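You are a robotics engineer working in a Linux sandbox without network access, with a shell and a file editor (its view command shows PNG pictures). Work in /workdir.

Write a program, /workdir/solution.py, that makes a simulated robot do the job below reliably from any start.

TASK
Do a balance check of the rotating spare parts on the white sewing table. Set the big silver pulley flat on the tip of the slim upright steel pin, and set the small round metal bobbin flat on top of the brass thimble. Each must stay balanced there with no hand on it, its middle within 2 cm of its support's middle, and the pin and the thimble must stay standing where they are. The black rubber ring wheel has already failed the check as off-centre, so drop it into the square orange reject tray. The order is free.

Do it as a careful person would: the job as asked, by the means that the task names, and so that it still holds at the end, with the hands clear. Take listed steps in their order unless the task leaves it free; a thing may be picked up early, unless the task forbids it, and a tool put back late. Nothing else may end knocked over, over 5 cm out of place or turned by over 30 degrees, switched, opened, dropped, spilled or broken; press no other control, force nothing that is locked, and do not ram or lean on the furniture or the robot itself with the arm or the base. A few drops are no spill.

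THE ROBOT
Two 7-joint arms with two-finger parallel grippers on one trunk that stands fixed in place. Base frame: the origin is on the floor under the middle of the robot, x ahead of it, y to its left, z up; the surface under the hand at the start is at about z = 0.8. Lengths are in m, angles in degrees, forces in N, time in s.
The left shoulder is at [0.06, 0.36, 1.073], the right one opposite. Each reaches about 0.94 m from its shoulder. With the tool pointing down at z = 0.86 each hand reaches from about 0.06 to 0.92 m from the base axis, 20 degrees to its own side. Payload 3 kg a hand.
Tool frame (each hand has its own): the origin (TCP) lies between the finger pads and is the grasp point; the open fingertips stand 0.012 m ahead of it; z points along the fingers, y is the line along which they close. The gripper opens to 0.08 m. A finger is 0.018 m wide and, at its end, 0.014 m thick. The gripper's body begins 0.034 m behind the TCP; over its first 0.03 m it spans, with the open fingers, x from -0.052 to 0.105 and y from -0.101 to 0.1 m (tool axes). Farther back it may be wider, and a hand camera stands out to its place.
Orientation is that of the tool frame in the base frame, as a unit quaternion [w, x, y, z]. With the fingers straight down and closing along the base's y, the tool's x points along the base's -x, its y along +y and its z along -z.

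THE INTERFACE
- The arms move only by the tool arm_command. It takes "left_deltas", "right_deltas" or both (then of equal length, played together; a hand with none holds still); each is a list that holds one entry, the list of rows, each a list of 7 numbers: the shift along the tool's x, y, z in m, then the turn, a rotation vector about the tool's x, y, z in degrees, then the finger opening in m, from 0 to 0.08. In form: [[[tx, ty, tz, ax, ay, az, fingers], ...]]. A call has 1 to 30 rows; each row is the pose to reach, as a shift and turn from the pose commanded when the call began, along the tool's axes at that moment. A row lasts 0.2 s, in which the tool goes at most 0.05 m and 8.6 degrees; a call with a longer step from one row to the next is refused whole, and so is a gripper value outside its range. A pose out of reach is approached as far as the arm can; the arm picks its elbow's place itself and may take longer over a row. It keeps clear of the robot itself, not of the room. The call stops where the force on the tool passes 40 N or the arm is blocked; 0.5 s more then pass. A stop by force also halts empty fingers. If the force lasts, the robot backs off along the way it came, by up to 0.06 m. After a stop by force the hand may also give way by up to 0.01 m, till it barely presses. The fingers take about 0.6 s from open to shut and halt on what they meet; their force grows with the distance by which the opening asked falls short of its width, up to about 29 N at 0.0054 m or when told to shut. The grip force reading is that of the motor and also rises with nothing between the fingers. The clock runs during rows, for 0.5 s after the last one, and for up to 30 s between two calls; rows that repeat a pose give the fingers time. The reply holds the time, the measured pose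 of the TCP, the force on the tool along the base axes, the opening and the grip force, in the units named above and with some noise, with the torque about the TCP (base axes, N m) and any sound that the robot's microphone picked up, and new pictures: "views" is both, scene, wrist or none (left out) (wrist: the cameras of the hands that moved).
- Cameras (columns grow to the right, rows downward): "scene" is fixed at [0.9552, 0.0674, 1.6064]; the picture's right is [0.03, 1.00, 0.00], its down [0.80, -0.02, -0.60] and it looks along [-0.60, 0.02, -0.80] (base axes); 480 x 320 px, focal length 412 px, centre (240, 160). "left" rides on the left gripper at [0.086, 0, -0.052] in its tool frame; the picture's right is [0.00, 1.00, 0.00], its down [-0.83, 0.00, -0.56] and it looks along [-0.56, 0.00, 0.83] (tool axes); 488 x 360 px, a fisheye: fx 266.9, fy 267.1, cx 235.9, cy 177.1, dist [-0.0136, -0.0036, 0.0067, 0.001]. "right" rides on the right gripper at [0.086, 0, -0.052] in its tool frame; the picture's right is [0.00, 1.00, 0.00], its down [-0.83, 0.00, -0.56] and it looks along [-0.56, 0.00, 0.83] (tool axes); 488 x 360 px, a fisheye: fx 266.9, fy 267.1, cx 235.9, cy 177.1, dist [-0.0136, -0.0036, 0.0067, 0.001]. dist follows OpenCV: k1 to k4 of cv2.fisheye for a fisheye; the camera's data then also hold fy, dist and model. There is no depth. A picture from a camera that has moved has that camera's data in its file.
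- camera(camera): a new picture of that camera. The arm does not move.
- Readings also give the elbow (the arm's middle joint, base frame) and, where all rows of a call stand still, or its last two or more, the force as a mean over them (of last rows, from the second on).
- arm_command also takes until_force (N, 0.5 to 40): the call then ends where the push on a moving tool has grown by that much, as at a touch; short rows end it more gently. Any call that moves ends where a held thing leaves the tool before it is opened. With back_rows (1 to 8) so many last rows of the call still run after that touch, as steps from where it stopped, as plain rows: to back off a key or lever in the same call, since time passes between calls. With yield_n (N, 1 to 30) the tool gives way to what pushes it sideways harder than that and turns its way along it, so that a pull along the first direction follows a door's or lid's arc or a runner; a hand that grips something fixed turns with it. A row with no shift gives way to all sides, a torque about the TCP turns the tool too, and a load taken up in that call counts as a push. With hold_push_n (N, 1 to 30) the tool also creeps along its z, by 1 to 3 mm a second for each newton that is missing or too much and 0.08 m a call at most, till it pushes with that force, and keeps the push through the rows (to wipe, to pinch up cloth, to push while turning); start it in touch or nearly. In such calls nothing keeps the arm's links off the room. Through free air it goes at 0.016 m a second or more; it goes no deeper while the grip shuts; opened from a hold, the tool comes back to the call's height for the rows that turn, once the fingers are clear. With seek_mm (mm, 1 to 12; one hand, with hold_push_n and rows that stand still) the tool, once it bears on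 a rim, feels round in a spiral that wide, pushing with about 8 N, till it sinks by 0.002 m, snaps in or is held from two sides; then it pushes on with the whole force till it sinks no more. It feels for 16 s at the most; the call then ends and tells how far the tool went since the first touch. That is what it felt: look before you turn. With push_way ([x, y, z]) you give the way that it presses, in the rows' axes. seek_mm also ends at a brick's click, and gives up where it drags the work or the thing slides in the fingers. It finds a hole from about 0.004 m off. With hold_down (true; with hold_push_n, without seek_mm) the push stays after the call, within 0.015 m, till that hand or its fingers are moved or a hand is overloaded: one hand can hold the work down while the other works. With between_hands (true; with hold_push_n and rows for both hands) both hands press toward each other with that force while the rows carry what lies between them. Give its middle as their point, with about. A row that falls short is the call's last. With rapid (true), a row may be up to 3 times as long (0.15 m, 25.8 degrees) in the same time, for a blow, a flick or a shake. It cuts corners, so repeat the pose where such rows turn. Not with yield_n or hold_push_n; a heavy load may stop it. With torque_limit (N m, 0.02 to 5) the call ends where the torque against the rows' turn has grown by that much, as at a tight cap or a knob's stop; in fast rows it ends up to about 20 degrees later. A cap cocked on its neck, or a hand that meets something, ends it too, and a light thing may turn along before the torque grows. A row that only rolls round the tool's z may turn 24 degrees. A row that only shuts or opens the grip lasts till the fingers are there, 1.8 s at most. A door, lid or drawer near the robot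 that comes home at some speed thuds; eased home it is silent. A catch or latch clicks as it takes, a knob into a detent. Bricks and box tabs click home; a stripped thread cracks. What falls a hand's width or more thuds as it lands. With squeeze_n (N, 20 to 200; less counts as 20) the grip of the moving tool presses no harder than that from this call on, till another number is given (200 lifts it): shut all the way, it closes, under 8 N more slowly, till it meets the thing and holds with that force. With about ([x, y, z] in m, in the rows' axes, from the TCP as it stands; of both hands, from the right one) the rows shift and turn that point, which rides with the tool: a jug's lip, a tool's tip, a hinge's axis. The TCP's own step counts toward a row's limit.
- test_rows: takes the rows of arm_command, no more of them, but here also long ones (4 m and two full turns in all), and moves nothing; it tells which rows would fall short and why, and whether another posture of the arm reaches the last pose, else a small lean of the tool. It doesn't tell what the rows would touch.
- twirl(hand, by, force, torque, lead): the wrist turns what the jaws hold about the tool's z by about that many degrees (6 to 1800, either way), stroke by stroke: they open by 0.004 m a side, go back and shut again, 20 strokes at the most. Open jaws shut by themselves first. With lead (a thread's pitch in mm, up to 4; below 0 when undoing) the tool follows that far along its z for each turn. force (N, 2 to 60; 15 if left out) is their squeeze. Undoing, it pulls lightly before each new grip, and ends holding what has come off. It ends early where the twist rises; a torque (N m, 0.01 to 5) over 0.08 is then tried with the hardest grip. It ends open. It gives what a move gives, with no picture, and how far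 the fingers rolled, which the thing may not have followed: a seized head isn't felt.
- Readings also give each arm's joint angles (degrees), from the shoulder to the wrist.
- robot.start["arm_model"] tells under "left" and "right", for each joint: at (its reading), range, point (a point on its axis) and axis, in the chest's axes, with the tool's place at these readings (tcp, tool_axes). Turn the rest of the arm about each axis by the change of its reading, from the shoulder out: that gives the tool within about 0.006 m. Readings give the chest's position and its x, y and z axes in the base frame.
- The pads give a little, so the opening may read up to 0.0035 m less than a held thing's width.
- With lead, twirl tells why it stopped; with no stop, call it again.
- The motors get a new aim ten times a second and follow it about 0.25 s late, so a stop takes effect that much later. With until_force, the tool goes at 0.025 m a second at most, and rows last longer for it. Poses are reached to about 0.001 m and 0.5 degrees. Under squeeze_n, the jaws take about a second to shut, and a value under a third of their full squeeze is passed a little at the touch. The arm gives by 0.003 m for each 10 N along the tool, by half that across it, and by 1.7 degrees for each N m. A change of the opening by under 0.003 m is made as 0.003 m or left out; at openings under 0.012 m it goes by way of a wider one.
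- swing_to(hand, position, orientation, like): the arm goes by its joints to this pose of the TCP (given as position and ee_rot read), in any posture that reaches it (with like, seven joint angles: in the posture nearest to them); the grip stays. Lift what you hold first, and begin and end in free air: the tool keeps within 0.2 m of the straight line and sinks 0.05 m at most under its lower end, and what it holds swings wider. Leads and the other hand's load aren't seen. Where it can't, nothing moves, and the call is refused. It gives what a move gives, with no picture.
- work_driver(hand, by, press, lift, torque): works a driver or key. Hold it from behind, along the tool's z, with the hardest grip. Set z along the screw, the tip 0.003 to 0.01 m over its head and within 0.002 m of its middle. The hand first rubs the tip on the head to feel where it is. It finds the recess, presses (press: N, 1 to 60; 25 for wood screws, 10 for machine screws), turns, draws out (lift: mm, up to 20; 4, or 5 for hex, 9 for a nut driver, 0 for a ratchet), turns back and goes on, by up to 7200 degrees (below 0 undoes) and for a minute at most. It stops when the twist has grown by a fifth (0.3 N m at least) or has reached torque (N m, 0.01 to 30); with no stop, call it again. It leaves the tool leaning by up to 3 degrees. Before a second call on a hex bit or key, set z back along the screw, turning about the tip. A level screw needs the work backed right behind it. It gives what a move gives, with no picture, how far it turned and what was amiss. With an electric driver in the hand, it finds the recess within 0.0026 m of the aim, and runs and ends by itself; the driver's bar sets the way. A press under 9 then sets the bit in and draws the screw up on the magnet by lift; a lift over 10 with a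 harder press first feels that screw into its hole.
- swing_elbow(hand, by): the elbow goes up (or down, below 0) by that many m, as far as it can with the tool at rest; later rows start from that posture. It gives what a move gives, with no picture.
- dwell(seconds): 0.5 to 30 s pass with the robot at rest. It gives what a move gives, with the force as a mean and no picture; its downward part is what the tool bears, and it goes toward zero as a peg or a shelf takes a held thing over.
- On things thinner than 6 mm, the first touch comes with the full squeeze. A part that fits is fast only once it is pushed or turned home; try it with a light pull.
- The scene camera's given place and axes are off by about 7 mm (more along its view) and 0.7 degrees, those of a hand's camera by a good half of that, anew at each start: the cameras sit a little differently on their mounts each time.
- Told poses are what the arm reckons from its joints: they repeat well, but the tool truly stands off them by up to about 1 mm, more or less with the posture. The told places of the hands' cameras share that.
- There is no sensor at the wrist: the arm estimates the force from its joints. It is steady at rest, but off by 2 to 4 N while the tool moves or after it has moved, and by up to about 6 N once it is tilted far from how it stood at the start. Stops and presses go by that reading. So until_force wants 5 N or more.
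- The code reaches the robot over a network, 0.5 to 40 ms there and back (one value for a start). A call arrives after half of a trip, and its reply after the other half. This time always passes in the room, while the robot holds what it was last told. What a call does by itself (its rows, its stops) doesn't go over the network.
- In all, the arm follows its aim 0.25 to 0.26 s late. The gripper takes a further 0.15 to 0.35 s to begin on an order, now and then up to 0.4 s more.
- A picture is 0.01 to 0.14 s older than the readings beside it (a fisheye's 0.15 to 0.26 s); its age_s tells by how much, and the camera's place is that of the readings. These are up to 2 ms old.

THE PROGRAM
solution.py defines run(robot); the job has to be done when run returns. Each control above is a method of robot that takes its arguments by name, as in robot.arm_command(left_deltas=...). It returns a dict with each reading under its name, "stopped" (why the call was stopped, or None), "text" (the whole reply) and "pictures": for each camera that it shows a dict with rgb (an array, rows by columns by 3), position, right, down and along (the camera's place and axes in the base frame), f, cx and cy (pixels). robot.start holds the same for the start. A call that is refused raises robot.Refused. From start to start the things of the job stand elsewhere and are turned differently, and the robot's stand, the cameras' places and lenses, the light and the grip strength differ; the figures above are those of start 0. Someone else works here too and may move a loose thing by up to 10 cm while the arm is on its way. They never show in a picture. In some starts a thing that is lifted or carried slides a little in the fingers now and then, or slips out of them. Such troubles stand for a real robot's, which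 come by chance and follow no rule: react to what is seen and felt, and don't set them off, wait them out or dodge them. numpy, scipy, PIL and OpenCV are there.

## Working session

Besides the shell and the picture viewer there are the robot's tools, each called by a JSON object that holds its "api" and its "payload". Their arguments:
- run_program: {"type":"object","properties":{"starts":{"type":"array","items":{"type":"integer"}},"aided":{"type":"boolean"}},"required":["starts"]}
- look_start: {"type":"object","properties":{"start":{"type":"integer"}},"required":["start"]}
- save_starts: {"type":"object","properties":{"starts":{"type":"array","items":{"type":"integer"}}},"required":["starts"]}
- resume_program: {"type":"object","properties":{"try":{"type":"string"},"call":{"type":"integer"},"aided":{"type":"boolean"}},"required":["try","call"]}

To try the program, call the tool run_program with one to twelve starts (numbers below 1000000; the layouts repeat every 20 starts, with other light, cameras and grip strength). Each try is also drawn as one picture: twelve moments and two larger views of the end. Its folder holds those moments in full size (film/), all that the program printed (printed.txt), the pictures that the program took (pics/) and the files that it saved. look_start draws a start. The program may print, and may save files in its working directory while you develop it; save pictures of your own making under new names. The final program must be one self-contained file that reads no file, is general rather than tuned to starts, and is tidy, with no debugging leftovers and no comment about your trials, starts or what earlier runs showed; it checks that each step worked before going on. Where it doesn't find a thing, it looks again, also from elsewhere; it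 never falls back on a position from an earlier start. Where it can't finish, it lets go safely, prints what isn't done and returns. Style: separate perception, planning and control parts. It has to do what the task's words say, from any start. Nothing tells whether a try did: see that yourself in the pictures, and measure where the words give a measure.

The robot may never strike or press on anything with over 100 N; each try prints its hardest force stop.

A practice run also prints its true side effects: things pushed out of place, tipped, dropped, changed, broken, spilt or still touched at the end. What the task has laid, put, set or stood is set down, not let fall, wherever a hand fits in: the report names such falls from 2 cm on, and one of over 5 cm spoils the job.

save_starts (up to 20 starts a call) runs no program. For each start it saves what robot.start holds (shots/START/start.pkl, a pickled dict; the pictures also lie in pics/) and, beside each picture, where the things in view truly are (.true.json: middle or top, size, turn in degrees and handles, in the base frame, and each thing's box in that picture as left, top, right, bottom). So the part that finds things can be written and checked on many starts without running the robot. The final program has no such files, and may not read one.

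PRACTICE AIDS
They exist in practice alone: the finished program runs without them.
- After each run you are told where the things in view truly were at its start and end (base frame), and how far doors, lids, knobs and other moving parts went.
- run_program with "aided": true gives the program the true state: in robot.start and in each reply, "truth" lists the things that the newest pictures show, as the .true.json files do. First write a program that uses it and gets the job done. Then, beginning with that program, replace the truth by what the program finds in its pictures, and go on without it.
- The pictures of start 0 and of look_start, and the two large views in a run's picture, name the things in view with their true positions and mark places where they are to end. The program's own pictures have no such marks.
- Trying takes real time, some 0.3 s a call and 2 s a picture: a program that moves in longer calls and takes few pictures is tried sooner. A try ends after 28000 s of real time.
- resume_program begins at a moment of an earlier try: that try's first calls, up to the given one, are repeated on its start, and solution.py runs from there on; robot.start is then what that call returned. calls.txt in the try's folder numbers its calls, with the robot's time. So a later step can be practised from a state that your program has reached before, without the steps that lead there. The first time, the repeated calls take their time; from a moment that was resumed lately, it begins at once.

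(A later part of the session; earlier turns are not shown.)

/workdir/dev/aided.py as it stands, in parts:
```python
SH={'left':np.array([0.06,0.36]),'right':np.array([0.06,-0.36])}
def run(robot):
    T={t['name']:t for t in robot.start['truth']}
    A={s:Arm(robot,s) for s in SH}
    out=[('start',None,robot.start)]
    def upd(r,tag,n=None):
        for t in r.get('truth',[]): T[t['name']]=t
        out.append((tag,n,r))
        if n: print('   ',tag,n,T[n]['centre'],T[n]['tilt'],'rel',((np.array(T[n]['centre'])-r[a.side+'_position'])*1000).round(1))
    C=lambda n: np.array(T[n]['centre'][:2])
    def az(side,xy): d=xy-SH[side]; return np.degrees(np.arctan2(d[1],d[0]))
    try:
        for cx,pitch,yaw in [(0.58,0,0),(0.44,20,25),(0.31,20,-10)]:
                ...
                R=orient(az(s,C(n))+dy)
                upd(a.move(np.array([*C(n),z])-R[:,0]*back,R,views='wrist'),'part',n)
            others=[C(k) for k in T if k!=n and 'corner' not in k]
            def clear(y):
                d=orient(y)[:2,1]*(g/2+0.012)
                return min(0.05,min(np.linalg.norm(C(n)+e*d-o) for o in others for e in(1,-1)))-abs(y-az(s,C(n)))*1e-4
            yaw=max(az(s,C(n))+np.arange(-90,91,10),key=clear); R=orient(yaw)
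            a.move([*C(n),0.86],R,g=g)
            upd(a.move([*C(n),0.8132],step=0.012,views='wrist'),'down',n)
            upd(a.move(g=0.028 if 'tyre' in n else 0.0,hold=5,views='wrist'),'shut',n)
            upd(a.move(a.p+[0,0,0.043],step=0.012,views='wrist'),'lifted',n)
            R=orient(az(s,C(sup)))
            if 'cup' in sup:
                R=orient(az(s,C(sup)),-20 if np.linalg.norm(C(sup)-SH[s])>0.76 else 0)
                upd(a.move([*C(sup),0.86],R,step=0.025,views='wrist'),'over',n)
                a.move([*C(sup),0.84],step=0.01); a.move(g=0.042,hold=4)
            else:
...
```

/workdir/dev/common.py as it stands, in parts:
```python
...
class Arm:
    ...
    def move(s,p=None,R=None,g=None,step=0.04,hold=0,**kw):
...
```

{"api": "run_program", "payload": {"starts": [1,3], "aided": true}}

```text
start 1: the program ran to its end; ended at 112 s after 60 calls; force stops 0; side effects: none; picture: runs/004_start1/film.png
truly, at the start (base frame, m): new small pulley middle [0.513, 0.266, 0.812], turned -62.0 degrees; press die middle [0.619, 0.195, 0.817], turned -28.0 degrees; full bobbin middle [0.354, 0.312, 0.804], turned 33.0 degrees; new thimble middle [0.613, 0.119, 0.81], turned -89.0 degrees; new winder tyre middle [0.525, 0.138, 0.803], turned 142.0 degrees; counting cup middle [0.587, -0.074, 0.817], turned 9.0 degrees; corner lockstitch machine table drawer middle [0.56, -0.119, 0.71], slid to 0.0 (shut 0.0, open 0.172); corner lockstitch machine tension knob middle [1.006, -0.088, 0.95], turned to 90.0 degrees (shut 0.0, open 180.0); corner lockstitch machine foot lifter middle [0.979, 0.025, 0.913], turned to 70.0 degrees (shut 0.0, open 70.0); corner lockstitch machine slide plate middle [0.93, -0.035, 0.817], slid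 to 0.0 (shut 0.0, open 0.045)
truly, at the end (base frame, m): new small pulley middle [0.619, 0.194, 0.846], turned -67.0 degrees; press die middle [0.619, 0.195, 0.817], turned -28.0 degrees; full bobbin middle [0.614, 0.118, 0.825], turned 21.0 degrees; new thimble middle [0.613, 0.119, 0.811], turned -89.0 degrees; new winder tyre middle [0.587, -0.074, 0.807], turned 123.0 degrees; counting cup middle [0.587, -0.074, 0.817], turned 9.0 degrees
truly, parts that move: corner lockstitch machine table drawer slides from 0 (shut) to 172 (open) mm: 0 at the start, 0 to 0 on the way, 0 at the end; corner lockstitch machine tension knob turns from 0 (shut) to 180 (open) degrees: 90 at the start, 90 to 90 on the way, 90 at the end; corner lockstitch machine foot lifter turns from 0 (shut) to 70 (open) degrees: 70 at the start, 70 to 70 on the way, 70 at the end; corner lockstitch machine slide plate slides from 0 (shut) to 45 (open) mm: 0 at the start, 0 to 0 on the way, 0 at the end; corner lockstitch machine needle bar slides from 0 (shut) to 24 (open) mm: 0 at the start, 0 to 0 on the way, 0 at the end; corner lockstitch machine presser foot slides from 0 (shut) to 12 (open) mm: 12 at the start, 12 to 12 on the way, 12 at the end; corner lockstitch machine feed dog slides from -6 (shut) to 6 (open) mm: 0 at the start, 0 to 0 on the way, 0 at the end
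.812] 0 rel [-25.5 -15.2 -49.9]
left cmd [0.5326 0.2619 0.862 ] err [-1.2  0.4 -0.1] [-0.15 -0.33 -0.02] None [-0.6, 0.2, 0.2] 0.08 0.1 91.5
    part new small pulley [0.513, 0.266, 0.812] 0 rel [-18.4   3.7 -49.9]
left cmd [0.513 0.266 0.86 ] err [-0.3  1.1 -0.3] [-0.15 -0.33 -0.24] None [0.5, 1.2, -1.0] 0.08 0.0 92.2
left cmd [0.513  0.266  0.8132] err [-0.5  0.8 -0.7] [-0.15 -0.33 -0.13] None [-0.2, 0.5, 0.3] 0.08 0.0 93.5
    down new small pulley [0.513, 0.266, 0.812] 0 rel [ 0.5 -0.8 -0.5]
left cmd [0.513  0.266  0.8132] err [-0.6  0.8 -0.7] [-0.04 -0.34 -0.13] None [0.0, 0.7, 0.3] 0.0584 43.9 95.6
    shut new small pulley [0.513, 0.266, 0.812] 0 rel [ 0.6 -0.8 -0.5]
left cmd [0.513  0.266  0.8562] err [-0.8  0.8 -0.7] [-0.15 -0.33 -0.24] None [0.0, 0.1, -0.8] 0.0584 43.4 96.9
    lifted new small pulley [0.513, 0.267, 0.855] 0 rel [ 0.8  0.2 -0.5]
left cmd [0.6622 0.1823 0.8562] err [-0.5  0.5 -0.4] [-0.13 -0.1  -0.01] None [0.1, 0.0, -0.5] 0.0584 43.9 98.8
    beside new small pulley [0.662, 0.182, 0.855] 0 rel [ 0.3 -0.8 -0.8]
left cmd [0.619  0.195  0.8562] err [-1.   0.9 -0.2] [-0.13 -0.1  -0.01] None [-0.6, 0.4, -1.4] 0.0584 44.1 100.1
    over new small pulley [0.619, 0.196, 0.856] 0 rel [1.  0.1 0. ]
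left cmd [0.619  0.194  0.8512] err [-0.6  0.1  0.4] [-0.03 -0.23  0.11] None [-0.4, 0.0, -0.1] 0.0584 44.3 101.0
    near new small pulley [0.619, 0.194, 0.851] 0 rel [ 0.6 -0.1 -0.6]
left cmd [0.619  0.194  0.8402] err [-0.5  0.3  6.3] [-0.02 -0.11  0.11] stopped in row 16 (left hand): the force on the tool changed by as much as was asked; the commanded pose now lies on the row's line, as far along as the tool got [-1.0, -0.2, -0.6] 0.0584 44.4 104.8
d in row 16 (left hand): the force on the tool changed by as much as was asked; the commanded pose now lies on the row's line, as far along as the tool got []
    touch new small pulley [0.619, 0.194, 0.846] 0 rel [ 0.5 -0.3 -0.5]
left cmd [0.6185 0.1943 0.8465] err [ 0.1 -0.1  0.1] [0. 0. 0.] None [-0.9, -0.2, -0.6] 0.08 0.0 106.9
    open new small pulley [0.619, 0.194, 0.846] 0 rel [ 0.4 -0.2 -0.6]
left cmd [0.6185 0.1943 0.9   ] err [-0.1  0.5  0.1] [-0.02 -0.11 -0.11] None [-0.9, 0.0, -0.5] 0.08 0.0 108.2
    after new small pulley [0.619, 0.194, 0.846] 0 rel [  0.6  -0.8 -54.1]
left cmd [0.6185 0.1943 0.9   ] err [-0.1  0.2 -0.1] [-0.   -0.   -0.11] None [-0.9, 0.0, -0.4] 0.08 0.1 108.9
left cmd [0.36 0.43 1.1 ] err [-1.2 -0.3 -0.4] [ 0.34 -0.46 -0.34] None [-0.1, -0.9, -0.8] 0.08 0.0 111.6

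start 3: the program ran to its end; ended at 111 s after 60 calls; force stops 1, the hardest at 49 N; side effects: none; picture: runs/004_start3/film.png
truly, at the start (base frame, m): new small pulley middle [0.37, 0.303, 0.812], turned -103.0 degrees; press die middle [0.562, 0.108, 0.817], turned 97.0 degrees; full bobbin middle [0.297, 0.151, 0.804], turned -12.0 degrees; new thimble middle [0.283, -0.024, 0.81], turned -167.0 degrees; new winder tyre middle [0.358, -0.123, 0.803], turned -99.0 degrees; counting cup middle [0.436, 0.031, 0.817], turned -14.0 degrees; spoon middle [0.72, 0.217, 0.804], turned -90.0 degrees; corner lockstitch machine foot lifter middle [0.879, 0.075, 0.913], turned to 70.0 degrees (shut 0.0, open 70.0); corner lockstitch machine slide plate middle [0.83, 0.015, 0.817], slid to 0.0 (shut 0.0, open 0.045); corner lockstitch machine presser foot middle [0.9, 0.03, 0.857], slid to 0.012 (shut 0.0, open 0.012)
truly, at the end (base frame, m): new small pulley middle [0.562, 0.109, 0.846], turned -119.0 degrees; press die middle [0.562, 0.108, 0.817], turned 97.0 degrees; full bobbin middle [0.283, -0.024, 0.825], turned -30.0 degrees; new thimble middle [0.283, -0.024, 0.811], turned -167.0 degrees; new winder tyre middle [0.436, 0.031, 0.807], turned -92.0 degrees; counting cup middle [0.436, 0.031, 0.817], turned -14.0 degrees
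truly, parts that move: corner lockstitch machine foot lifter turns from 0 (shut) to 70 (open) degrees: 70 at the start, 70 to 70 on the way, 70 at the end; corner lockstitch machine slide plate slides from 0 (shut) to 45 (open) mm: 0 at the start, 0 to 0 on the way, 0 at the end; corner lockstitch machine presser foot slides from 0 (shut) to 12 (open) mm: 12 at the start, 12 to 12 on the way, 12 at the end; corner lockstitch machine tension knob turns from 0 (shut) to 180 (open) degrees: 90 at the start, 90 to 90 on the way, 90 at the end; corner lockstitch machine needle bar slides from 0 (shut) to 24 (open) mm: 0 at the start, 0 to 0 on the way, 0 at the end; corner lockstitch machine table drawer slides from 0 (shut) to 172 (open) mm: 0 at the start, 0 to 0 on the way, 0 at the end; corner lockstitch machine feed dog slides from -6 (shut) to 6 (open) mm: 0 at the start, 0 to 0 on the way, 0 at the end
.8132] err [ 0.   0.1 -0.9] [ 0.22 -0.13  0.02] stopped in row 4 (left hand): the force on the tool passed its limit at 49 N (the readings are from after the stop); the commanded pose is now the measured one [-1.7, -0.7, 1.0] 0.0798 0.0 92.2

stops so far: 1, the hardest at 49 N
stopped in row 4 (left hand): the force on the tool passed its limit at 49 N (the readings are from after the stop); the commanded pose is now the measured one []
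    down new small pulley [0.37, 0.303, 0.812] 0 rel [ 0.  -0.1 -0.3]
left cmd [0.37   0.3031 0.8123] err [-0.2  0.   0.1] [0. 0. 0.] None [-1.5, 0.0, 0.1] 0.0594 19.6 94.4
    shut new small pulley [0.37, 0.303, 0.812] 0 rel [ 0.2 -0.1 -0.4]
left cmd [0.37   0.3031 0.8553] err [ 0.3 -0.4  0.3] [0. 0. 0.] None [0.0, 0.2, 0.4] 0.0594 19.7 95.7
    lifted new small pulley [0.37, 0.302, 0.855] 0 rel [-0.3 -0.7 -0.6]
left cmd [0.6022 0.0878 0.8553] err [ 0.5 -0.1 -0.6] [ 0.08  0.33 -0.17] None [0.9, -0.5, 0.2] 0.0594 19.8 98.8
    beside new small pulley [0.602, 0.087, 0.855] 0 rel [-0.7 -0.7  0.3]
left cmd [0.562  0.108  0.8553] err [ 0.7 -0.8 -0.6] [ 0.08  0.33 -0.17] None [-0.8, -0.4, 0.0] 0.0594 19.6 100.0
    over new small pulley [0.562, 0.106, 0.854] 0 rel [-0.7 -1.2 -0.7]
left cmd [0.562  0.11   0.8512] err [ 0.7 -0.4 -0.3] [ 0.08  0.33 -0.17] None [-0.8, -0.8, 0.7] 0.0594 20.2 100.7
    near new small pulley [0.563, 0.109, 0.851] 0 rel [ 0.3 -0.6  0.1]
left cmd [0.562  0.11   0.8402] err [ 0.6 -0.3  6. ] [ 0.08  0.33 -0.17] stopped in row 15 (left hand): the force on the tool changed by as much as was asked; the commanded pose now lies on the row's line, as far along as the tool got [-0.2, -0.1, 2.4] 0.0594 19.7 104.2
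so far: 1, the hardest at 49 N
stopped in row 15 (left hand): the force on the tool changed by as much as was asked; the commanded pose now lies on the row's line, as far along as the tool got []
    touch new small pulley [0.563, 0.109, 0.846] 0 rel [ 0.4 -0.7 -0.2]
left cmd [0.5626 0.1097 0.8462] err [0. 0. 0.] [0. 0. 0.] None [-0.1, -0.1, 2.3] 0.08 0.1 106.3
    open new small pulley [0.562, 0.109, 0.846] 0 rel [-0.6 -0.7 -0.2]
left cmd [0.5626 0.1097 0.9   ] err [-0.3  0.   0.4] [0. 0. 0.] None [0.4, 0.1, 1.6] 0.08 0.1 107.6
    after new small pulley [0.562, 0.109, 0.846] 0 rel [ -0.3  -0.7 -54.4]
left cmd [0.5626 0.1097 0.9   ] err [-0.3 -0.1  0.3] [0. 0. 0.] None [0.4, 0.0, 1.6] 0.08 0.1 108.3
left cmd [0.36 0.43 1.1 ] err [-0.4  0.6 -1.1] [ 0.   -0.46  0.23] None [-1.3, 1.5, 0.2] 0.08 0.0 111.2
```

```bash
cd /workdir; grep -A1 -B1 -E "shut|lifted" runs/004_start3/printed.txt | grep cmd | cut -c1-140 | head -5; grep -B1 -E "shut" runs/004_start1/printed.txt | grep cmd | cut -c1-140; python3 -c "
import cv2,numpy as np,pickle
V=pickle.load(open('runs/004_start3/views.pkl','rb'))
ims=[]
for tag,n,r in V:
    if tag in('down','shut','beside','near','touch','after') and 'tyre' not in n:
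        im=list(r['pictures'].values())[0]['rgb'][:,:,::-1].copy(); cv2.putText(im,tag,(5,20),0,0.7,(0,255,255),2); ims.append(im)
cv2.imwrite('dev/a.png',np.vstack([np.hstack(ims[i:i+3]) for i in range(0,12,3)]))
"
```

```text
right cmd [ 0.358  -0.123   0.8132] err [ 0.   0.1 -0.2] [ 0.04 -0.11  0.21] None [0.9, 1.7, 1.2] 0.0304 4.2 26.4
right cmd [ 0.358  -0.123   0.8562] err [-0.3 -0.1 -0. ] [ 0.04 -0.11  0.21] None [1.3, 2.0, 0.4] 0.0304 4.8 27.7
right cmd [0.436 0.031 0.86 ] err [ 0.2  0.3 -0.6] [0.32 0.13 0.07] None [0.8, 1.2, 1.0] 0.0304 4.4 29.7
left cmd [0.297  0.151  0.8132] err [ 0.6  0.4 -0.1] [ 0.11 -0.04 -0.08] None [-0.6, 0.5, 0.7] 0.0199 20.1 58.2
left cmd [0.297  0.151  0.8562] err [ 0.3  0.  -0.1] [ 0.11 -0.04 -0.19] None [-0.8, 1.0, -1.4] 0.0199 19.7 59.6
right cmd [0.525  0.138  0.8132] err [ 0.1 -0.1  0. ] [ 0.01  0.26 -0.07] None [0.2, -1.9, 1.3] 0.03 8.6 26.8
left cmd [0.354  0.312  0.8132] err [0.1 0.1 0.3] [-0.1   0.24  0.02] None [-0.6, 0.0, -0.5] 0.0193 44.1 59.4
left cmd [0.513  0.266  0.8132] err [-0.6  0.8 -0.7] [-0.04 -0.34 -0.13] None [0.0, 0.7, 0.3] 0.0584 43.9 95.6
```

View /workdir/dev/a.png

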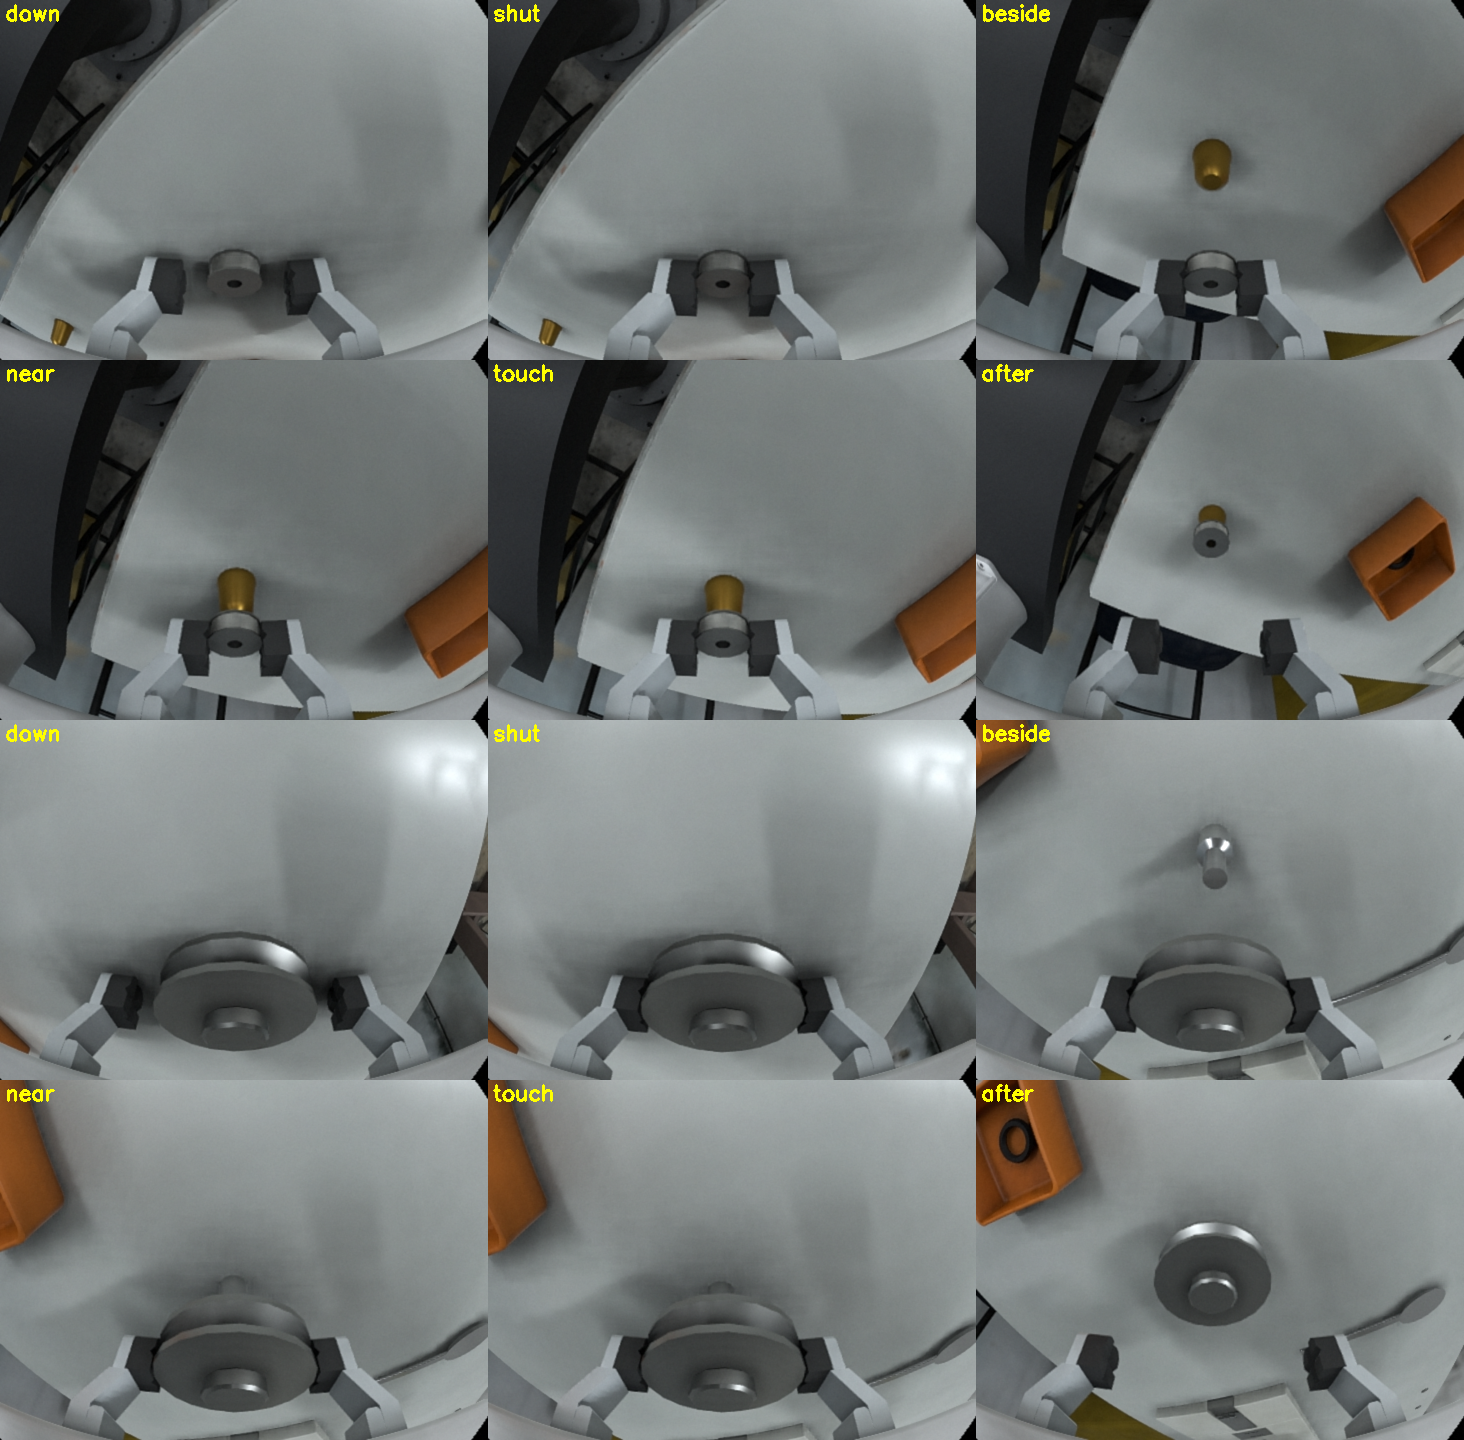

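```bash
cd /workdir; python3 - <<'EOF'
s=open('dev/aided.py').read()
s=s.replace("upd(a.move([*C(n),0.8132],step=0.012,views='wrist'),'down',n)","a.move([*C(n),0.82],step=0.012); upd(a.move([*C(n),0.8135],step=0.002,views='wrist'),'down',n)")
s=s.replace("def run(robot):","def run(robot):\n    import contextlib\n    with open('log.txt','w') as f, contextlib.redirect_stdout(f): run2(robot)\ndef run2(robot):")
open('dev/aided.py','w').write(s)
EOF
cat dev/common.py dev/aided.py > solution.py
```

```text
(no output)
```

{"api": "run_program", "payload": {"starts": [2,5,7,8,9,12,15,16], "aided": true}}

```text
start 2: the program ran to its end; ended at 121 s after 63 calls; force stops 0; side effects: none; picture: runs/005_start2/film.png
truly, at the start (base frame, m): new small pulley middle [0.422, 0.076, 0.812], turned -33.0 degrees; press die middle [0.635, -0.134, 0.817], turned -28.0 degrees; full bobbin middle [0.3, -0.16, 0.804], turned 12.0 degrees; new thimble middle [0.756, -0.132, 0.81], turned 52.0 degrees; new winder tyre middle [0.418, -0.092, 0.803], turned -166.0 degrees; counting cup middle [0.668, 0.022, 0.817], turned 165.0 degrees; spoon middle [0.77, 0.07, 0.804], turned -90.0 degrees; corner lockstitch machine foot lifter middle [0.929, 0.025, 0.913], turned to 70.0 degrees (shut 0.0, open 70.0); corner lockstitch machine table drawer middle [0.51, -0.119, 0.71], slid to 0.0 (shut 0.0, open 0.172); corner lockstitch machine tension knob middle [0.956, -0.088, 0.95], turned to 90.0 degrees (shut 0.0, open 180.0)
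truly, at the end (base frame, m): new small pulley middle [0.635, -0.133, 0.846], turned -62.0 degrees; press die middle [0.635, -0.134, 0.817], turned -28.0 degrees; full bobbin middle [0.755, -0.132, 0.825], turned -10.0 degrees; new winder tyre middle [0.668, 0.022, 0.807], turned -143.0 degrees; counting cup middle [0.668, 0.022, 0.817], turned 165.0 degrees
truly, parts that move: corner lockstitch machine foot lifter turns from 0 (shut) to 70 (open) degrees: 70 at the start, 70 to 70 on the way, 70 at the end; corner lockstitch machine table drawer slides from 0 (shut) to 172 (open) mm: 0 at the start, 0 to 0 on the way, 0 at the end; corner lockstitch machine tension knob turns from 0 (shut) to 180 (open) degrees: 90 at the start, 90 to 90 on the way, 90 at the end; corner lockstitch machine slide plate slides from 0 (shut) to 45 (open) mm: 0 at the start, 0 to 0 on the way, 0 at the end; corner lockstitch machine needle bar slides from 0 (shut) to 24 (open) mm: 0 at the start, 0 to 0 on the way, 0 at the end; corner lockstitch machine presser foot slides from 0 (shut) to 12 (open) mm: 12 at the start, 12 to 12 on the way, 12 at the end; corner lockstitch machine feed dog slides from -6 (shut) to 6 (open) mm: 0 at the start, 0 to 0 on the way, 0 at the end

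start 5: the program ran to its end; ended at 113 s after 63 calls; force stops 0; side effects: none; picture: runs/005_start5/film.png
truly, at the start (base frame, m): new small pulley middle [0.315, 0.24, 0.812], turned -125.0 degrees; press die middle [0.483, 0.239, 0.817], turned -137.0 degrees; full bobbin middle [0.272, -0.05, 0.804], turned 15.0 degrees; new thimble middle [0.541, -0.204, 0.81], turned -54.0 degrees; new winder tyre middle [0.396, -0.013, 0.803], turned 120.0 degrees; counting cup middle [0.485, -0.077, 0.817], turned -98.0 degrees; corner lockstitch machine tension knob middle [0.906, -0.138, 0.95], turned to 90.0 degrees (shut 0.0, open 180.0); corner lockstitch machine slide plate middle [0.83, -0.085, 0.817], slid to 0.0 (shut 0.0, open 0.045); corner lockstitch machine foot lifter middle [0.879, -0.025, 0.913], turned to 70.0 degrees (shut 0.0, open 70.0); corner lockstitch machine presser foot middle [0.9, -0.07, 0.857], slid to 0.012 (shut 0.0, open 0.012); spoon middle [0.646, 0.066, 0.804], turned -90.0 degrees; corner lockstitch machine table drawer middle [0.46, -0.169, 0.71], slid to 0.0 (shut 0.0, open 0.172)
truly, at the end (base frame, m): new small pulley middle [0.483, 0.239, 0.846], turned -116.0 degrees; press die middle [0.483, 0.239, 0.817], turned -137.0 degrees; full bobbin middle [0.541, -0.204, 0.825], turned -23.0 degrees; new thimble middle [0.541, -0.204, 0.811], turned -54.0 degrees; new winder tyre middle [0.485, -0.077, 0.807], turned 108.0 degrees; counting cup middle [0.485, -0.077, 0.817], turned -98.0 degrees
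truly, parts that move: corner lockstitch machine tension knob turns from 0 (shut) to 180 (open) degrees: 90 at the start, 90 to 90 on the way, 90 at the end; corner lockstitch machine slide plate slides from 0 (shut) to 45 (open) mm: 0 at the start, 0 to 0 on the way, 0 at the end; corner lockstitch machine foot lifter turns from 0 (shut) to 70 (open) degrees: 70 at the start, 70 to 70 on the way, 70 at the end; corner lockstitch machine presser foot slides from 0 (shut) to 12 (open) mm: 12 at the start, 12 to 12 on the way, 12 at the end; corner lockstitch machine table drawer slides from 0 (shut) to 172 (open) mm: 0 at the start, 0 to 0 on the way, 0 at the end; corner lockstitch machine needle bar slides from 0 (shut) to 24 (open) mm: 0 at the start, 0 to 0 on the way, 0 at the end; corner lockstitch machine feed dog slides from -6 (shut) to 6 (open) mm: 0 at the start, 0 to 0 on the way, 0 at the end

start 7: the program ran to its end; ended at 111 s after 63 calls; force stops 0; side effects: none; picture: runs/005_start7/film.png
truly, at the start (base frame, m): new small pulley middle [0.427, 0.033, 0.812], turned -6.0 degrees; press die middle [0.407, 0.225, 0.817], turned -73.0 degrees; full bobbin middle [0.48, -0.234, 0.804], turned 179.0 degrees; new thimble middle [0.419, -0.028, 0.81], turned 161.0 degrees; new winder tyre middle [0.305, -0.013, 0.803], turned 88.0 degrees; counting cup middle [0.591, -0.218, 0.817], turned -83.0 degrees; spoon middle [0.77, 0.024, 0.804], turned -90.0 degrees; corner lockstitch machine table drawer middle [0.51, -0.169, 0.71], slid to 0.0 (shut 0.0, open 0.172); corner lockstitch machine tension knob middle [0.956, -0.138, 0.95], turned to 90.0 degrees (shut 0.0, open 180.0)
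truly, at the end (base frame, m): new small pulley middle [0.407, 0.225, 0.846], turned 16.0 degrees; press die middle [0.407, 0.225, 0.817], turned -73.0 degrees; full bobbin middle [0.419, -0.028, 0.825], turned -155.0 degrees; new thimble middle [0.419, -0.028, 0.811], turned 161.0 degrees; new winder tyre middle [0.591, -0.217, 0.807], turned 48.0 degrees; counting cup middle [0.591, -0.218, 0.817], turned -83.0 degrees
truly, parts that move: corner lockstitch machine table drawer slides from 0 (shut) to 172 (open) mm: 0 at the start, 0 to 0 on the way, 0 at the end; corner lockstitch machine tension knob turns from 0 (shut) to 180 (open) degrees: 90 at the start, 90 to 90 on the way, 90 at the end; corner lockstitch machine slide plate slides from 0 (shut) to 45 (open) mm: 0 at the start, 0 to 0 on the way, 0 at the end; corner lockstitch machine foot lifter turns from 0 (shut) to 70 (open) degrees: 70 at the start, 70 to 70 on the way, 70 at the end; corner lockstitch machine needle bar slides from 0 (shut) to 24 (open) mm: 0 at the start, 0 to 0 on the way, 0 at the end; corner lockstitch machine presser foot slides from 0 (shut) to 12 (open) mm: 12 at the start, 12 to 12 on the way, 12 at the end

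start 8: the program ran to its end; ended at 108 s after 61 calls; force stops 0; side effects: none; picture: runs/005_start8/film.png
truly, at the start (base frame, m): new small pulley middle [0.543, 0.094, 0.812], turned 49.0 degrees; press die middle [0.643, 0.176, 0.817], turned -148.0 degrees; full bobbin middle [0.55, -0.143, 0.804], turned -105.0 degrees; new thimble middle [0.716, -0.179, 0.81], turned 106.0 degrees; new winder tyre middle [0.376, -0.093, 0.803], turned -24.0 degrees; counting cup middle [0.453, -0.163, 0.817], turned -94.0 degrees; spoon middle [0.82, 0.153, 0.804], turned -90.0 degrees; corner lockstitch machine table drawer middle [0.56, -0.119, 0.71], slid to 0.0 (shut 0.0, open 0.172)
truly, at the end (base frame, m): new small pulley middle [0.606, 0.125, 0.812], turned 50.0 degrees; press die middle [0.643, 0.176, 0.817], turned -148.0 degrees; full bobbin middle [0.716, -0.179, 0.825], turned -111.0 degrees; new thimble middle [0.716, -0.179, 0.811], turned 106.0 degrees; new winder tyre middle [0.454, -0.163, 0.807], turned -39.0 degrees; counting cup middle [0.455, -0.164, 0.817], turned -95.0 degrees
truly, parts that move: corner lockstitch machine table drawer slides from 0 (shut) to 172 (open) mm: 0 at the start, 0 to 0 on the way, 0 at the end; corner lockstitch machine slide plate slides from 0 (shut) to 45 (open) mm: 0 at the start, 0 to 0 on the way, 0 at the end; corner lockstitch machine tension knob turns from 0 (shut) to 180 (open) degrees: 90 at the start, 90 to 90 on the way, 90 at the end; corner lockstitch machine foot lifter turns from 0 (shut) to 70 (open) degrees: 70 at the start, 70 to 70 on the way, 70 at the end; corner lockstitch machine needle bar slides from 0 (shut) to 24 (open) mm: 0 at the start, 0 to 0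 on the way, 0 at the end; corner lockstitch machine presser foot slides from 0 (shut) to 12 (open) mm: 12 at the start, 12 to 12 on the way, 12 at the end; corner lockstitch machine feed dog slides from -6 (shut) to 6 (open) mm: 0 at the start, 0 to 0 on the way, 0 at the end

start 9: the program ran to its end; ended at 108 s after 61 calls; force stops 0; side effects: none; picture: runs/005_start9/film.png
truly, at the start (base frame, m): new small pulley middle [0.463, 0.249, 0.812], turned 52.0 degrees; press die middle [0.603, 0.232, 0.817], turned 41.0 degrees; full bobbin middle [0.369, 0.071, 0.804], turned -24.0 degrees; new thimble middle [0.393, 0.026, 0.81], turned 152.0 degrees; new winder tyre middle [0.343, 0.189, 0.803], turned -11.0 degrees; counting cup middle [0.503, -0.046, 0.817], turned -6.0 degrees; corner lockstitch machine table drawer middle [0.51, -0.069, 0.71], slid to 0.0 (shut 0.0, open 0.172); spoon middle [0.77, 0.212, 0.804], turned -90.0 degrees
truly, at the end (base frame, m): new small pulley middle [0.463, 0.249, 0.812], turned 53.0 degrees; press die middle [0.603, 0.232, 0.817], turned 41.0 degrees; full bobbin middle [0.393, 0.025, 0.825], turned -64.0 degrees; new thimble middle [0.393, 0.026, 0.811], turned 152.0 degrees; new winder tyre middle [0.503, -0.046, 0.807], turned -19.0 degrees; counting cup middle [0.503, -0.046, 0.817], turned -6.0 degrees
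truly, parts that move: corner lockstitch machine table drawer slides from 0 (shut) to 172 (open) mm: 0 at the start, 0 to 0 on the way, 0 at the end; corner lockstitch machine tension knob turns from 0 (shut) to 180 (open) degrees: 90 at the start, 90 to 90 on the way, 90 at the end; corner lockstitch machine slide plate slides from 0 (shut) to 45 (open) mm: 0 at the start, 0 to 0 on the way, 0 at the end; corner lockstitch machine needle bar slides from 0 (shut) to 24 (open) mm: 0 at the start, 0 to 0 on the way, 0 at the end; corner lockstitch machine foot lifter turns from 0 (shut) to 70 (open) degrees: 70 at the start, 70 to 70 on the way, 70 at the end; corner lockstitch machine presser foot slides from 0 (shut) to 12 (open) mm: 12 at the start, 12 to 12 on the way, 12 at the end; corner lockstitch machine feed dog slides from -6 (shut) to 6 (open) mm: 0 at the start, 0 to 0 on the way, 0 at the end

start 12: the program ran to its end; ended at 107 s after 61 calls; force stops 0; side effects: none; picture: runs/005_start12/film.png
truly, at the start (base frame, m): new small pulley middle [0.362, 0.226, 0.812], turned -158.0 degrees; press die middle [0.44, 0.208, 0.817], turned 85.0 degrees; full bobbin middle [0.373, -0.005, 0.804], turned -103.0 degrees; new thimble middle [0.534, -0.155, 0.81], turned -85.0 degrees; new winder tyre middle [0.463, 0.041, 0.803], turned -22.0 degrees; counting cup middle [0.813, 0.05, 0.817], turned -99.0 degrees; spoon middle [0.82, 0.21, 0.804], turned -90.0 degrees; corner lockstitch machine table drawer middle [0.56, -0.119, 0.71], slid to 0.0 (shut 0.0, open 0.172); corner lockstitch machine tension knob middle [1.006, -0.088, 0.95], turned to 90.0 degrees (shut 0.0, open 180.0); corner lockstitch machine foot lifter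 middle [0.979, 0.025, 0.913], turned to 70.0 degrees (shut 0.0, open 70.0); corner lockstitch machine slide plate middle [0.93, -0.035, 0.817], slid to 0.0 (shut 0.0, open 0.045)
truly, at the end (base frame, m): new small pulley middle [0.44, 0.208, 0.846], turned -156.0 degrees; press die middle [0.44, 0.208, 0.817], turned 85.0 degrees; full bobbin middle [0.51, -0.116, 0.804], turned -110.0 degrees; new thimble middle [0.534, -0.155, 0.81], turned -85.0 degrees; new winder tyre middle [0.818, 0.046, 0.807], turned -5.0 degrees; counting cup middle [0.813, 0.049, 0.817], turned -99.0 degrees
truly, parts that move: corner lockstitch machine table drawer slides from 0 (shut) to 172 (open) mm: 0 at the start, 0 to 0 on the way, 0 at the end; corner lockstitch machine tension knob turns from 0 (shut) to 180 (open) degrees: 90 at the start, 90 to 90 on the way, 90 at the end; corner lockstitch machine foot lifter turns from 0 (shut) to 70 (open) degrees: 70 at the start, 70 to 70 on the way, 70 at the end; corner lockstitch machine slide plate slides from 0 (shut) to 45 (open) mm: 0 at the start, 0 to 0 on the way, 0 at the end; corner lockstitch machine needle bar slides from 0 (shut) to 24 (open) mm: 0 at the start, 0 to 0 on the way, 0 at the end; corner lockstitch machine presser foot slides from 0 (shut) to 12 (open) mm: 12 at the start, 12 to 12 on the way, 12 at the end

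start 15: the program ran to its end; ended at 125 s after 63 calls; force stops 0; side effects: none; picture: runs/005_start15/film.png
truly, at the start (base frame, m): new small pulley middle [0.376, 0.226, 0.812], turned -4.0 degrees; press die middle [0.746, 0.149, 0.817], turned 176.0 degrees; full bobbin middle [0.464, -0.094, 0.804], turned 83.0 degrees; new thimble middle [0.779, -0.054, 0.81], turned 78.0 degrees; new winder tyre middle [0.445, 0.028, 0.803], turned -101.0 degrees; counting cup middle [0.828, 0.022, 0.817], turned 156.0 degrees; spoon middle [0.82, 0.197, 0.804], turned -90.0 degrees; corner lockstitch machine table drawer middle [0.56, -0.169, 0.71], slid to 0.0 (shut 0.0, open 0.172); corner lockstitch machine slide plate middle [0.93, -0.085, 0.817], slid to 0.0 (shut 0.0, open 0.045); corner lockstitch machine tension knob middle [1.006, -0.138, 0.95], turned to 90.0 degrees (shut 0.0, open 180.0); corner lockstitch machine foot lifter middle [0.979, -0.025, 0.913], turned to 70.0 degrees (shut 0.0, open 70.0)
truly, at the end (base frame, m): new small pulley middle [0.746, 0.149, 0.846], turned 1.0 degrees; press die middle [0.746, 0.149, 0.817], turned 176.0 degrees; full bobbin middle [0.778, -0.054, 0.825], turned 72.0 degrees; new thimble middle [0.779, -0.054, 0.811], turned 78.0 degrees; new winder tyre middle [0.833, 0.02, 0.807], turned -89.0 degrees; counting cup middle [0.828, 0.022, 0.817], turned 156.0 degrees
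truly, parts that move: corner lockstitch machine table drawer slides from 0 (shut) to 172 (open) mm: 0 at the start, 0 to 0 on the way, 0 at the end; corner lockstitch machine slide plate slides from 0 (shut) to 45 (open) mm: 0 at the start, 0 to 0 on the way, 0 at the end; corner lockstitch machine tension knob turns from 0 (shut) to 180 (open) degrees: 90 at the start, 90 to 90 on the way, 90 at the end; corner lockstitch machine foot lifter turns from 0 (shut) to 70 (open) degrees: 70 at the start, 70 to 70 on the way, 70 at the end; corner lockstitch machine needle bar slides from 0 (shut) to 24 (open) mm: 0 at the start, 0 to 0 on the way, 0 at the end; corner lockstitch machine presser foot slides from 0 (shut) to 12 (open) mm: 12 at the start, 12 to 12 on the way, 12 at the end; corner lockstitch machine feed dog slides from -6 (shut) to 6 (open) mm: 0 at the start, 0 to 0 on the way, 0 at the end

start 16: the program ran to its end; ended at 111 s after 63 calls; force stops 0; side effects: none; picture: runs/005_start16/film.png
truly, at the start (base frame, m): new small pulley middle [0.345, 0.271, 0.812], turned 54.0 degrees; press die middle [0.366, 0.203, 0.817], turned -29.0 degrees; full bobbin middle [0.499, 0.023, 0.804], turned 44.0 degrees; new thimble middle [0.726, -0.192, 0.81], turned 47.0 degrees; new winder tyre middle [0.306, -0.031, 0.803], turned 84.0 degrees; counting cup middle [0.401, -0.132, 0.817], turned 64.0 degrees; spoon middle [0.77, 0.07, 0.804], turned -90.0 degrees; corner lockstitch machine foot lifter middle [0.929, 0.025, 0.913], turned to 70.0 degrees (shut 0.0, open 70.0); corner lockstitch machine table drawer middle [0.51, -0.119, 0.71], slid to 0.0 (shut 0.0, open 0.172); corner lockstitch machine slide plate middle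 [0.88, -0.035, 0.817], slid to 0.0 (shut 0.0, open 0.045)
truly, at the end (base frame, m): new small pulley middle [0.366, 0.203, 0.846], turned 43.0 degrees; press die middle [0.366, 0.203, 0.817], turned -29.0 degrees; full bobbin middle [0.726, -0.191, 0.825], turned 32.0 degrees; new thimble middle [0.726, -0.192, 0.811], turned 46.0 degrees; new winder tyre middle [0.401, -0.132, 0.807], turned 65.0 degrees; counting cup middle [0.401, -0.132, 0.817], turned 64.0 degrees
truly, parts that move: corner lockstitch machine foot lifter turns from 0 (shut) to 70 (open) degrees: 70 at the start, 70 to 70 on the way, 70 at the end; corner lockstitch machine table drawer slides from 0 (shut) to 172 (open) mm: 0 at the start, 0 to 0 on the way, 0 at the end; corner lockstitch machine slide plate slides from 0 (shut) to 45 (open) mm: 0 at the start, 0 to 0 on the way, 0 at the end; corner lockstitch machine tension knob turns from 0 (shut) to 180 (open) degrees: 90 at the start, 90 to 90 on the way, 90 at the end; corner lockstitch machine needle bar slides from 0 (shut) to 24 (open) mm: 0 at the start, 0 to 0 on the way, 0 at the end; corner lockstitch machine presser foot slides from 0 (shut) to 12 (open) mm: 12 at the start, 12 to 12 on the way, 12 at the end; corner lockstitch machine feed dog slides from -6 (shut) to 6 (open) mm: 0 at the start, 0 to 0 on the way, 0 at the end
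```

```bash
cd /workdir; for d in runs/005_*; do echo $d; grep -E "^ +(shut|lifted|beside|over|near|touch|after)" $d/log.txt | sed -E 's/ +(\w+) (new |full |small |winder )*(\w+) \[.*\] ([0-9.]+) rel/\1 \3 t\4/' | tr -s ' ' | awk '{printf "%s; ", $0} /after/{print ""}' | sed -E 's/ (pulley|bobbin|tyre)//2g; s/ t0//g'; grep -E "stopped|reach" $d/log.txt | grep -v "as much as" | cut -c1-250; done
```

```text
runs/005_start12
shut tyre t1 [ 0. -0.1 -10.2]; lifted t1 [ 0.2 -0.2 -10.3]; over t20 [ 3. -1.3 -9.3]; after [ 5.5 -4.1 -92.3]; 
shut bobbin [-0.2 0. -8.1]; lifted [-0.4 0. -8.8]; beside [-38.2 26.8 -51.8]; over [-24.6 38.7 -52.1]; after [-24.1 39.1 -96.4]; 
shut pulley [-0.5 0. -0.8]; lifted [-0.3 0.5 -1. ]; beside [-0.3 0.3 -1.2]; over [-0.4 0.7 -6.7]; near [-0.9 0.7 -6.9]; touch [-0.8 0.7 -6.8]; after [ 0.1 1.4 -54.5]; 
right cmd [ 0.5574 -0.1449  0.8565] err [-9.2  2.1 -0.7] [-0.11 -0.02 -0.96] stopped in row 8 (right hand): the held thing left the tool; the commanded pose is now the measured one [-1.3, -1.1, -0.3] 0.0 22.5 65.9
stopped in row 8 (right hand): the held thing left the tool; the commanded pose is now the measured one []
runs/005_start15
shut tyre [ 0.2 0.5 -10.4]; lifted t1 [ 0.2 0.3 -10.3]; over t19 [ 3.2 -1. -9.8]; after [ 5. -2.3 -93. ]; 
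shut bobbin [-0.5 -0.7 -8.8]; lifted [-0.3 -0.6 -9.8]; beside [-0.3 -0.9 -9. ]; over [ 0.1 -0.8 -9.9]; near [-0.5 -0.6 -9. ]; touch [-0.4 -0.8 -8.8]; after [ -0.4 -0.6 -75.5]; 
shut pulley [ 0.7 0. -1.7]; lifted [ 0.3 0.3 -1.9]; beside [ 0.4 0.3 -1.3]; over [ 0.1 0.4 -2.1]; near [ 0.2 0.4 -1.8]; touch [ 0. 0.6 -1.9]; after [ 0. 0.2 -53.9]; 
runs/005_start16
shut tyre t1 [ 0.3 0. -10.7]; lifted t1 [ 0.4 -0.1 -10.5]; over t1 [ 0.6 0.3 -10.6]; after [ 0.2 0. -92.9]; 
shut bobbin [-0.3 0. -8.3]; lifted [-0.7 -0.2 -9.3]; beside [-0.7 -0.2 -8.9]; over [-0.7 -0.6 -8.8]; near [-0.4 0.3 -9.4]; touch [-0.7 0. -8.7]; after [ -1.1 0.4 -74.3]; 
shut pulley [-1.1 0.1 -1.5]; lifted [-0.9 -0.3 -1.2]; beside [-0.4 0.5 -2. ]; over [-0.6 -0.1 -1. ]; near [-0.4 0.6 -1.6]; touch [-0.9 0. -1.5]; after [ -0.4 -0.3 -53.8]; 
runs/005_start2
shut tyre t1 [ 0.1 -0.3 -10.4]; lifted t1 [ 0. -0.4 -10. ]; over t1 [ -0.1 -0.2 -10.1]; after [ 0.4 -0.2 -93. ]; 
shut bobbin [ 0. -0.3 -8.5]; lifted [-0.3 0.1 -9.2]; beside [-0.6 0.3 -9.2]; over [ 0.1 0.5 -8.8]; near [-0.2 0.2 -9.3]; touch [-0.4 -0.1 -8.4]; after [ -0.4 0.4 -74.4]; 
shut pulley [ 0.9 1.6 -2.9]; lifted [ 1.1 1.1 -3.3]; beside [ 1.7 0.5 -2.8]; over [ 1.8 0.1 -2.5]; near [ 1.6 0.9 -3.1]; touch [ 1.2 0.8 -3. ]; after [ 1. 0.7 -54. ]; 
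runs/005_start5
shut tyre t2 [ 0.5 0.5 -8.9]; lifted t2 [-0.4 0.6 -9.7]; over t2 [ 0.4 0.7 -9.5]; after [ 1.1 0.2 -93.3]; 
shut bobbin [-0.3 0.3 -8.5]; lifted [-0.2 0.4 -9. ]; beside [ 0.1 0.4 -9.3]; over [ 0.2 0. -8.9]; near [ 0.4 1.1 -9.2]; touch [ 0.1 0.1 -8.4]; after [ 0.5 0.6 -74.3]; 
shut pulley [ 0.6 -0.2 -1.9]; lifted [ 1.2 -0.9 -1.9]; beside [ 1.3 0.1 -1.6]; over [ 1.1 0.1 -1.2]; near [ 0.9 -0.3 -2. ]; touch [ 0.8 -0.2 -1.7]; after [ 0.8 -0.1 -53.7]; 
runs/005_start7
shut tyre t1 [ -0.5 -0.5 -10.7]; lifted t1 [ 0.5 -0.3 -10.7]; over t1 [ -0.3 -0.2 -10.1]; after [ 1.1 0.7 -92.7]; 
shut bobbin [-0.3 -0.5 -8.7]; lifted [-1. -0.7 -8.9]; beside [-0.7 -0.9 -8.9]; over [ 0. -0.6 -9.4]; near [-0.7 -0.9 -9.1]; touch [ 0. -0.8 -8.5]; after [ 0.2 -0.7 -75.7]; 
shut pulley [ 1.6 -1.2 -0.6]; lifted [ 1.6 -0.6 -0.8]; beside [ 2. -0.5 -0.4]; over [ 1.4 -0.6 -0.8]; near [ 1.7 -0.9 -0.5]; touch [ 1.2 -0.6 -0.5]; after [ 1.7 -1.1 -54.3]; 
runs/005_start8
shut tyre t1 [ -0.9 0.2 -10.5]; lifted t1 [ -0.5 -0.5 -10.4]; over t2 [ -0.7 -0.1 -10.9]; after [ -0.8 0.8 -92.7]; 
shut bobbin [-0.4 -0.1 -8.4]; lifted [ 0. 0.2 -9.2]; beside [-0.3 0.4 -8.8]; over [ 0. -0.6 -8.6]; near [-0.8 -0.4 -8.2]; touch [ 0.2 -0.3 -8.2]; after [ 0.2 -0.2 -75.6]; 
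shut pulley [-1. -0.1 -2.6]; lifted [ 0.1 -0.5 -3.1]; beside [-45.6 -19.9 -45.1]; over [-37.1 -51.2 -45.4]; after [-36.9 -51.5 -88.6]; 
left cmd [0.6859 0.1625 0.8565] err [-34.3 -17.6   0.6] [ 0.34 -0.05  2.77] stopped in row 6 (left hand): the held thing left the tool; the commanded pose is now the measured one [-0.1, 0.2, 1.0] 0.0056 0.1 99.8
stopped in row 6 (left hand): the held thing left the tool; the commanded pose is now the measured one []
runs/005_start9
shut tyre [ -0.3 0.3 -10.6]; lifted [ -0.1 0.3 -10.4]; over t1 [ 0.1 0.1 -10.3]; after [ -0.5 0.3 -93.2]; 
shut bobbin [ 0.2 0.2 -8.3]; lifted [ 0.3 0.4 -8.5]; beside [ 1. -0.2 -9.1]; over [ 0.3 0. -9.1]; near [ 0.2 -0.5 -8.9]; touch [ 0.3 -0.4 -8.5]; after [ 0.1 -1. -74.5]; 
shut pulley [-1. 0.6 -0.8]; lifted [ -0.9 0. -42.1]; beside [-184. 27.6 -41.4]; over [-140.2 17.1 -41.8]; after [-139.6 17.4 -87.9]; 
left cmd [0.463  0.249  0.8565] err [ 0.9  0.  -2.4] [ 0.08 -0.24  0.12] stopped in row 4 (left hand): the held thing left the tool; the commanded pose is now the measured one [0.6, -0.1, -0.6] 0.0189 0.0 97.3
stopped in row 4 (left hand): the held thing left the tool; the commanded pose is now the measured one []
```

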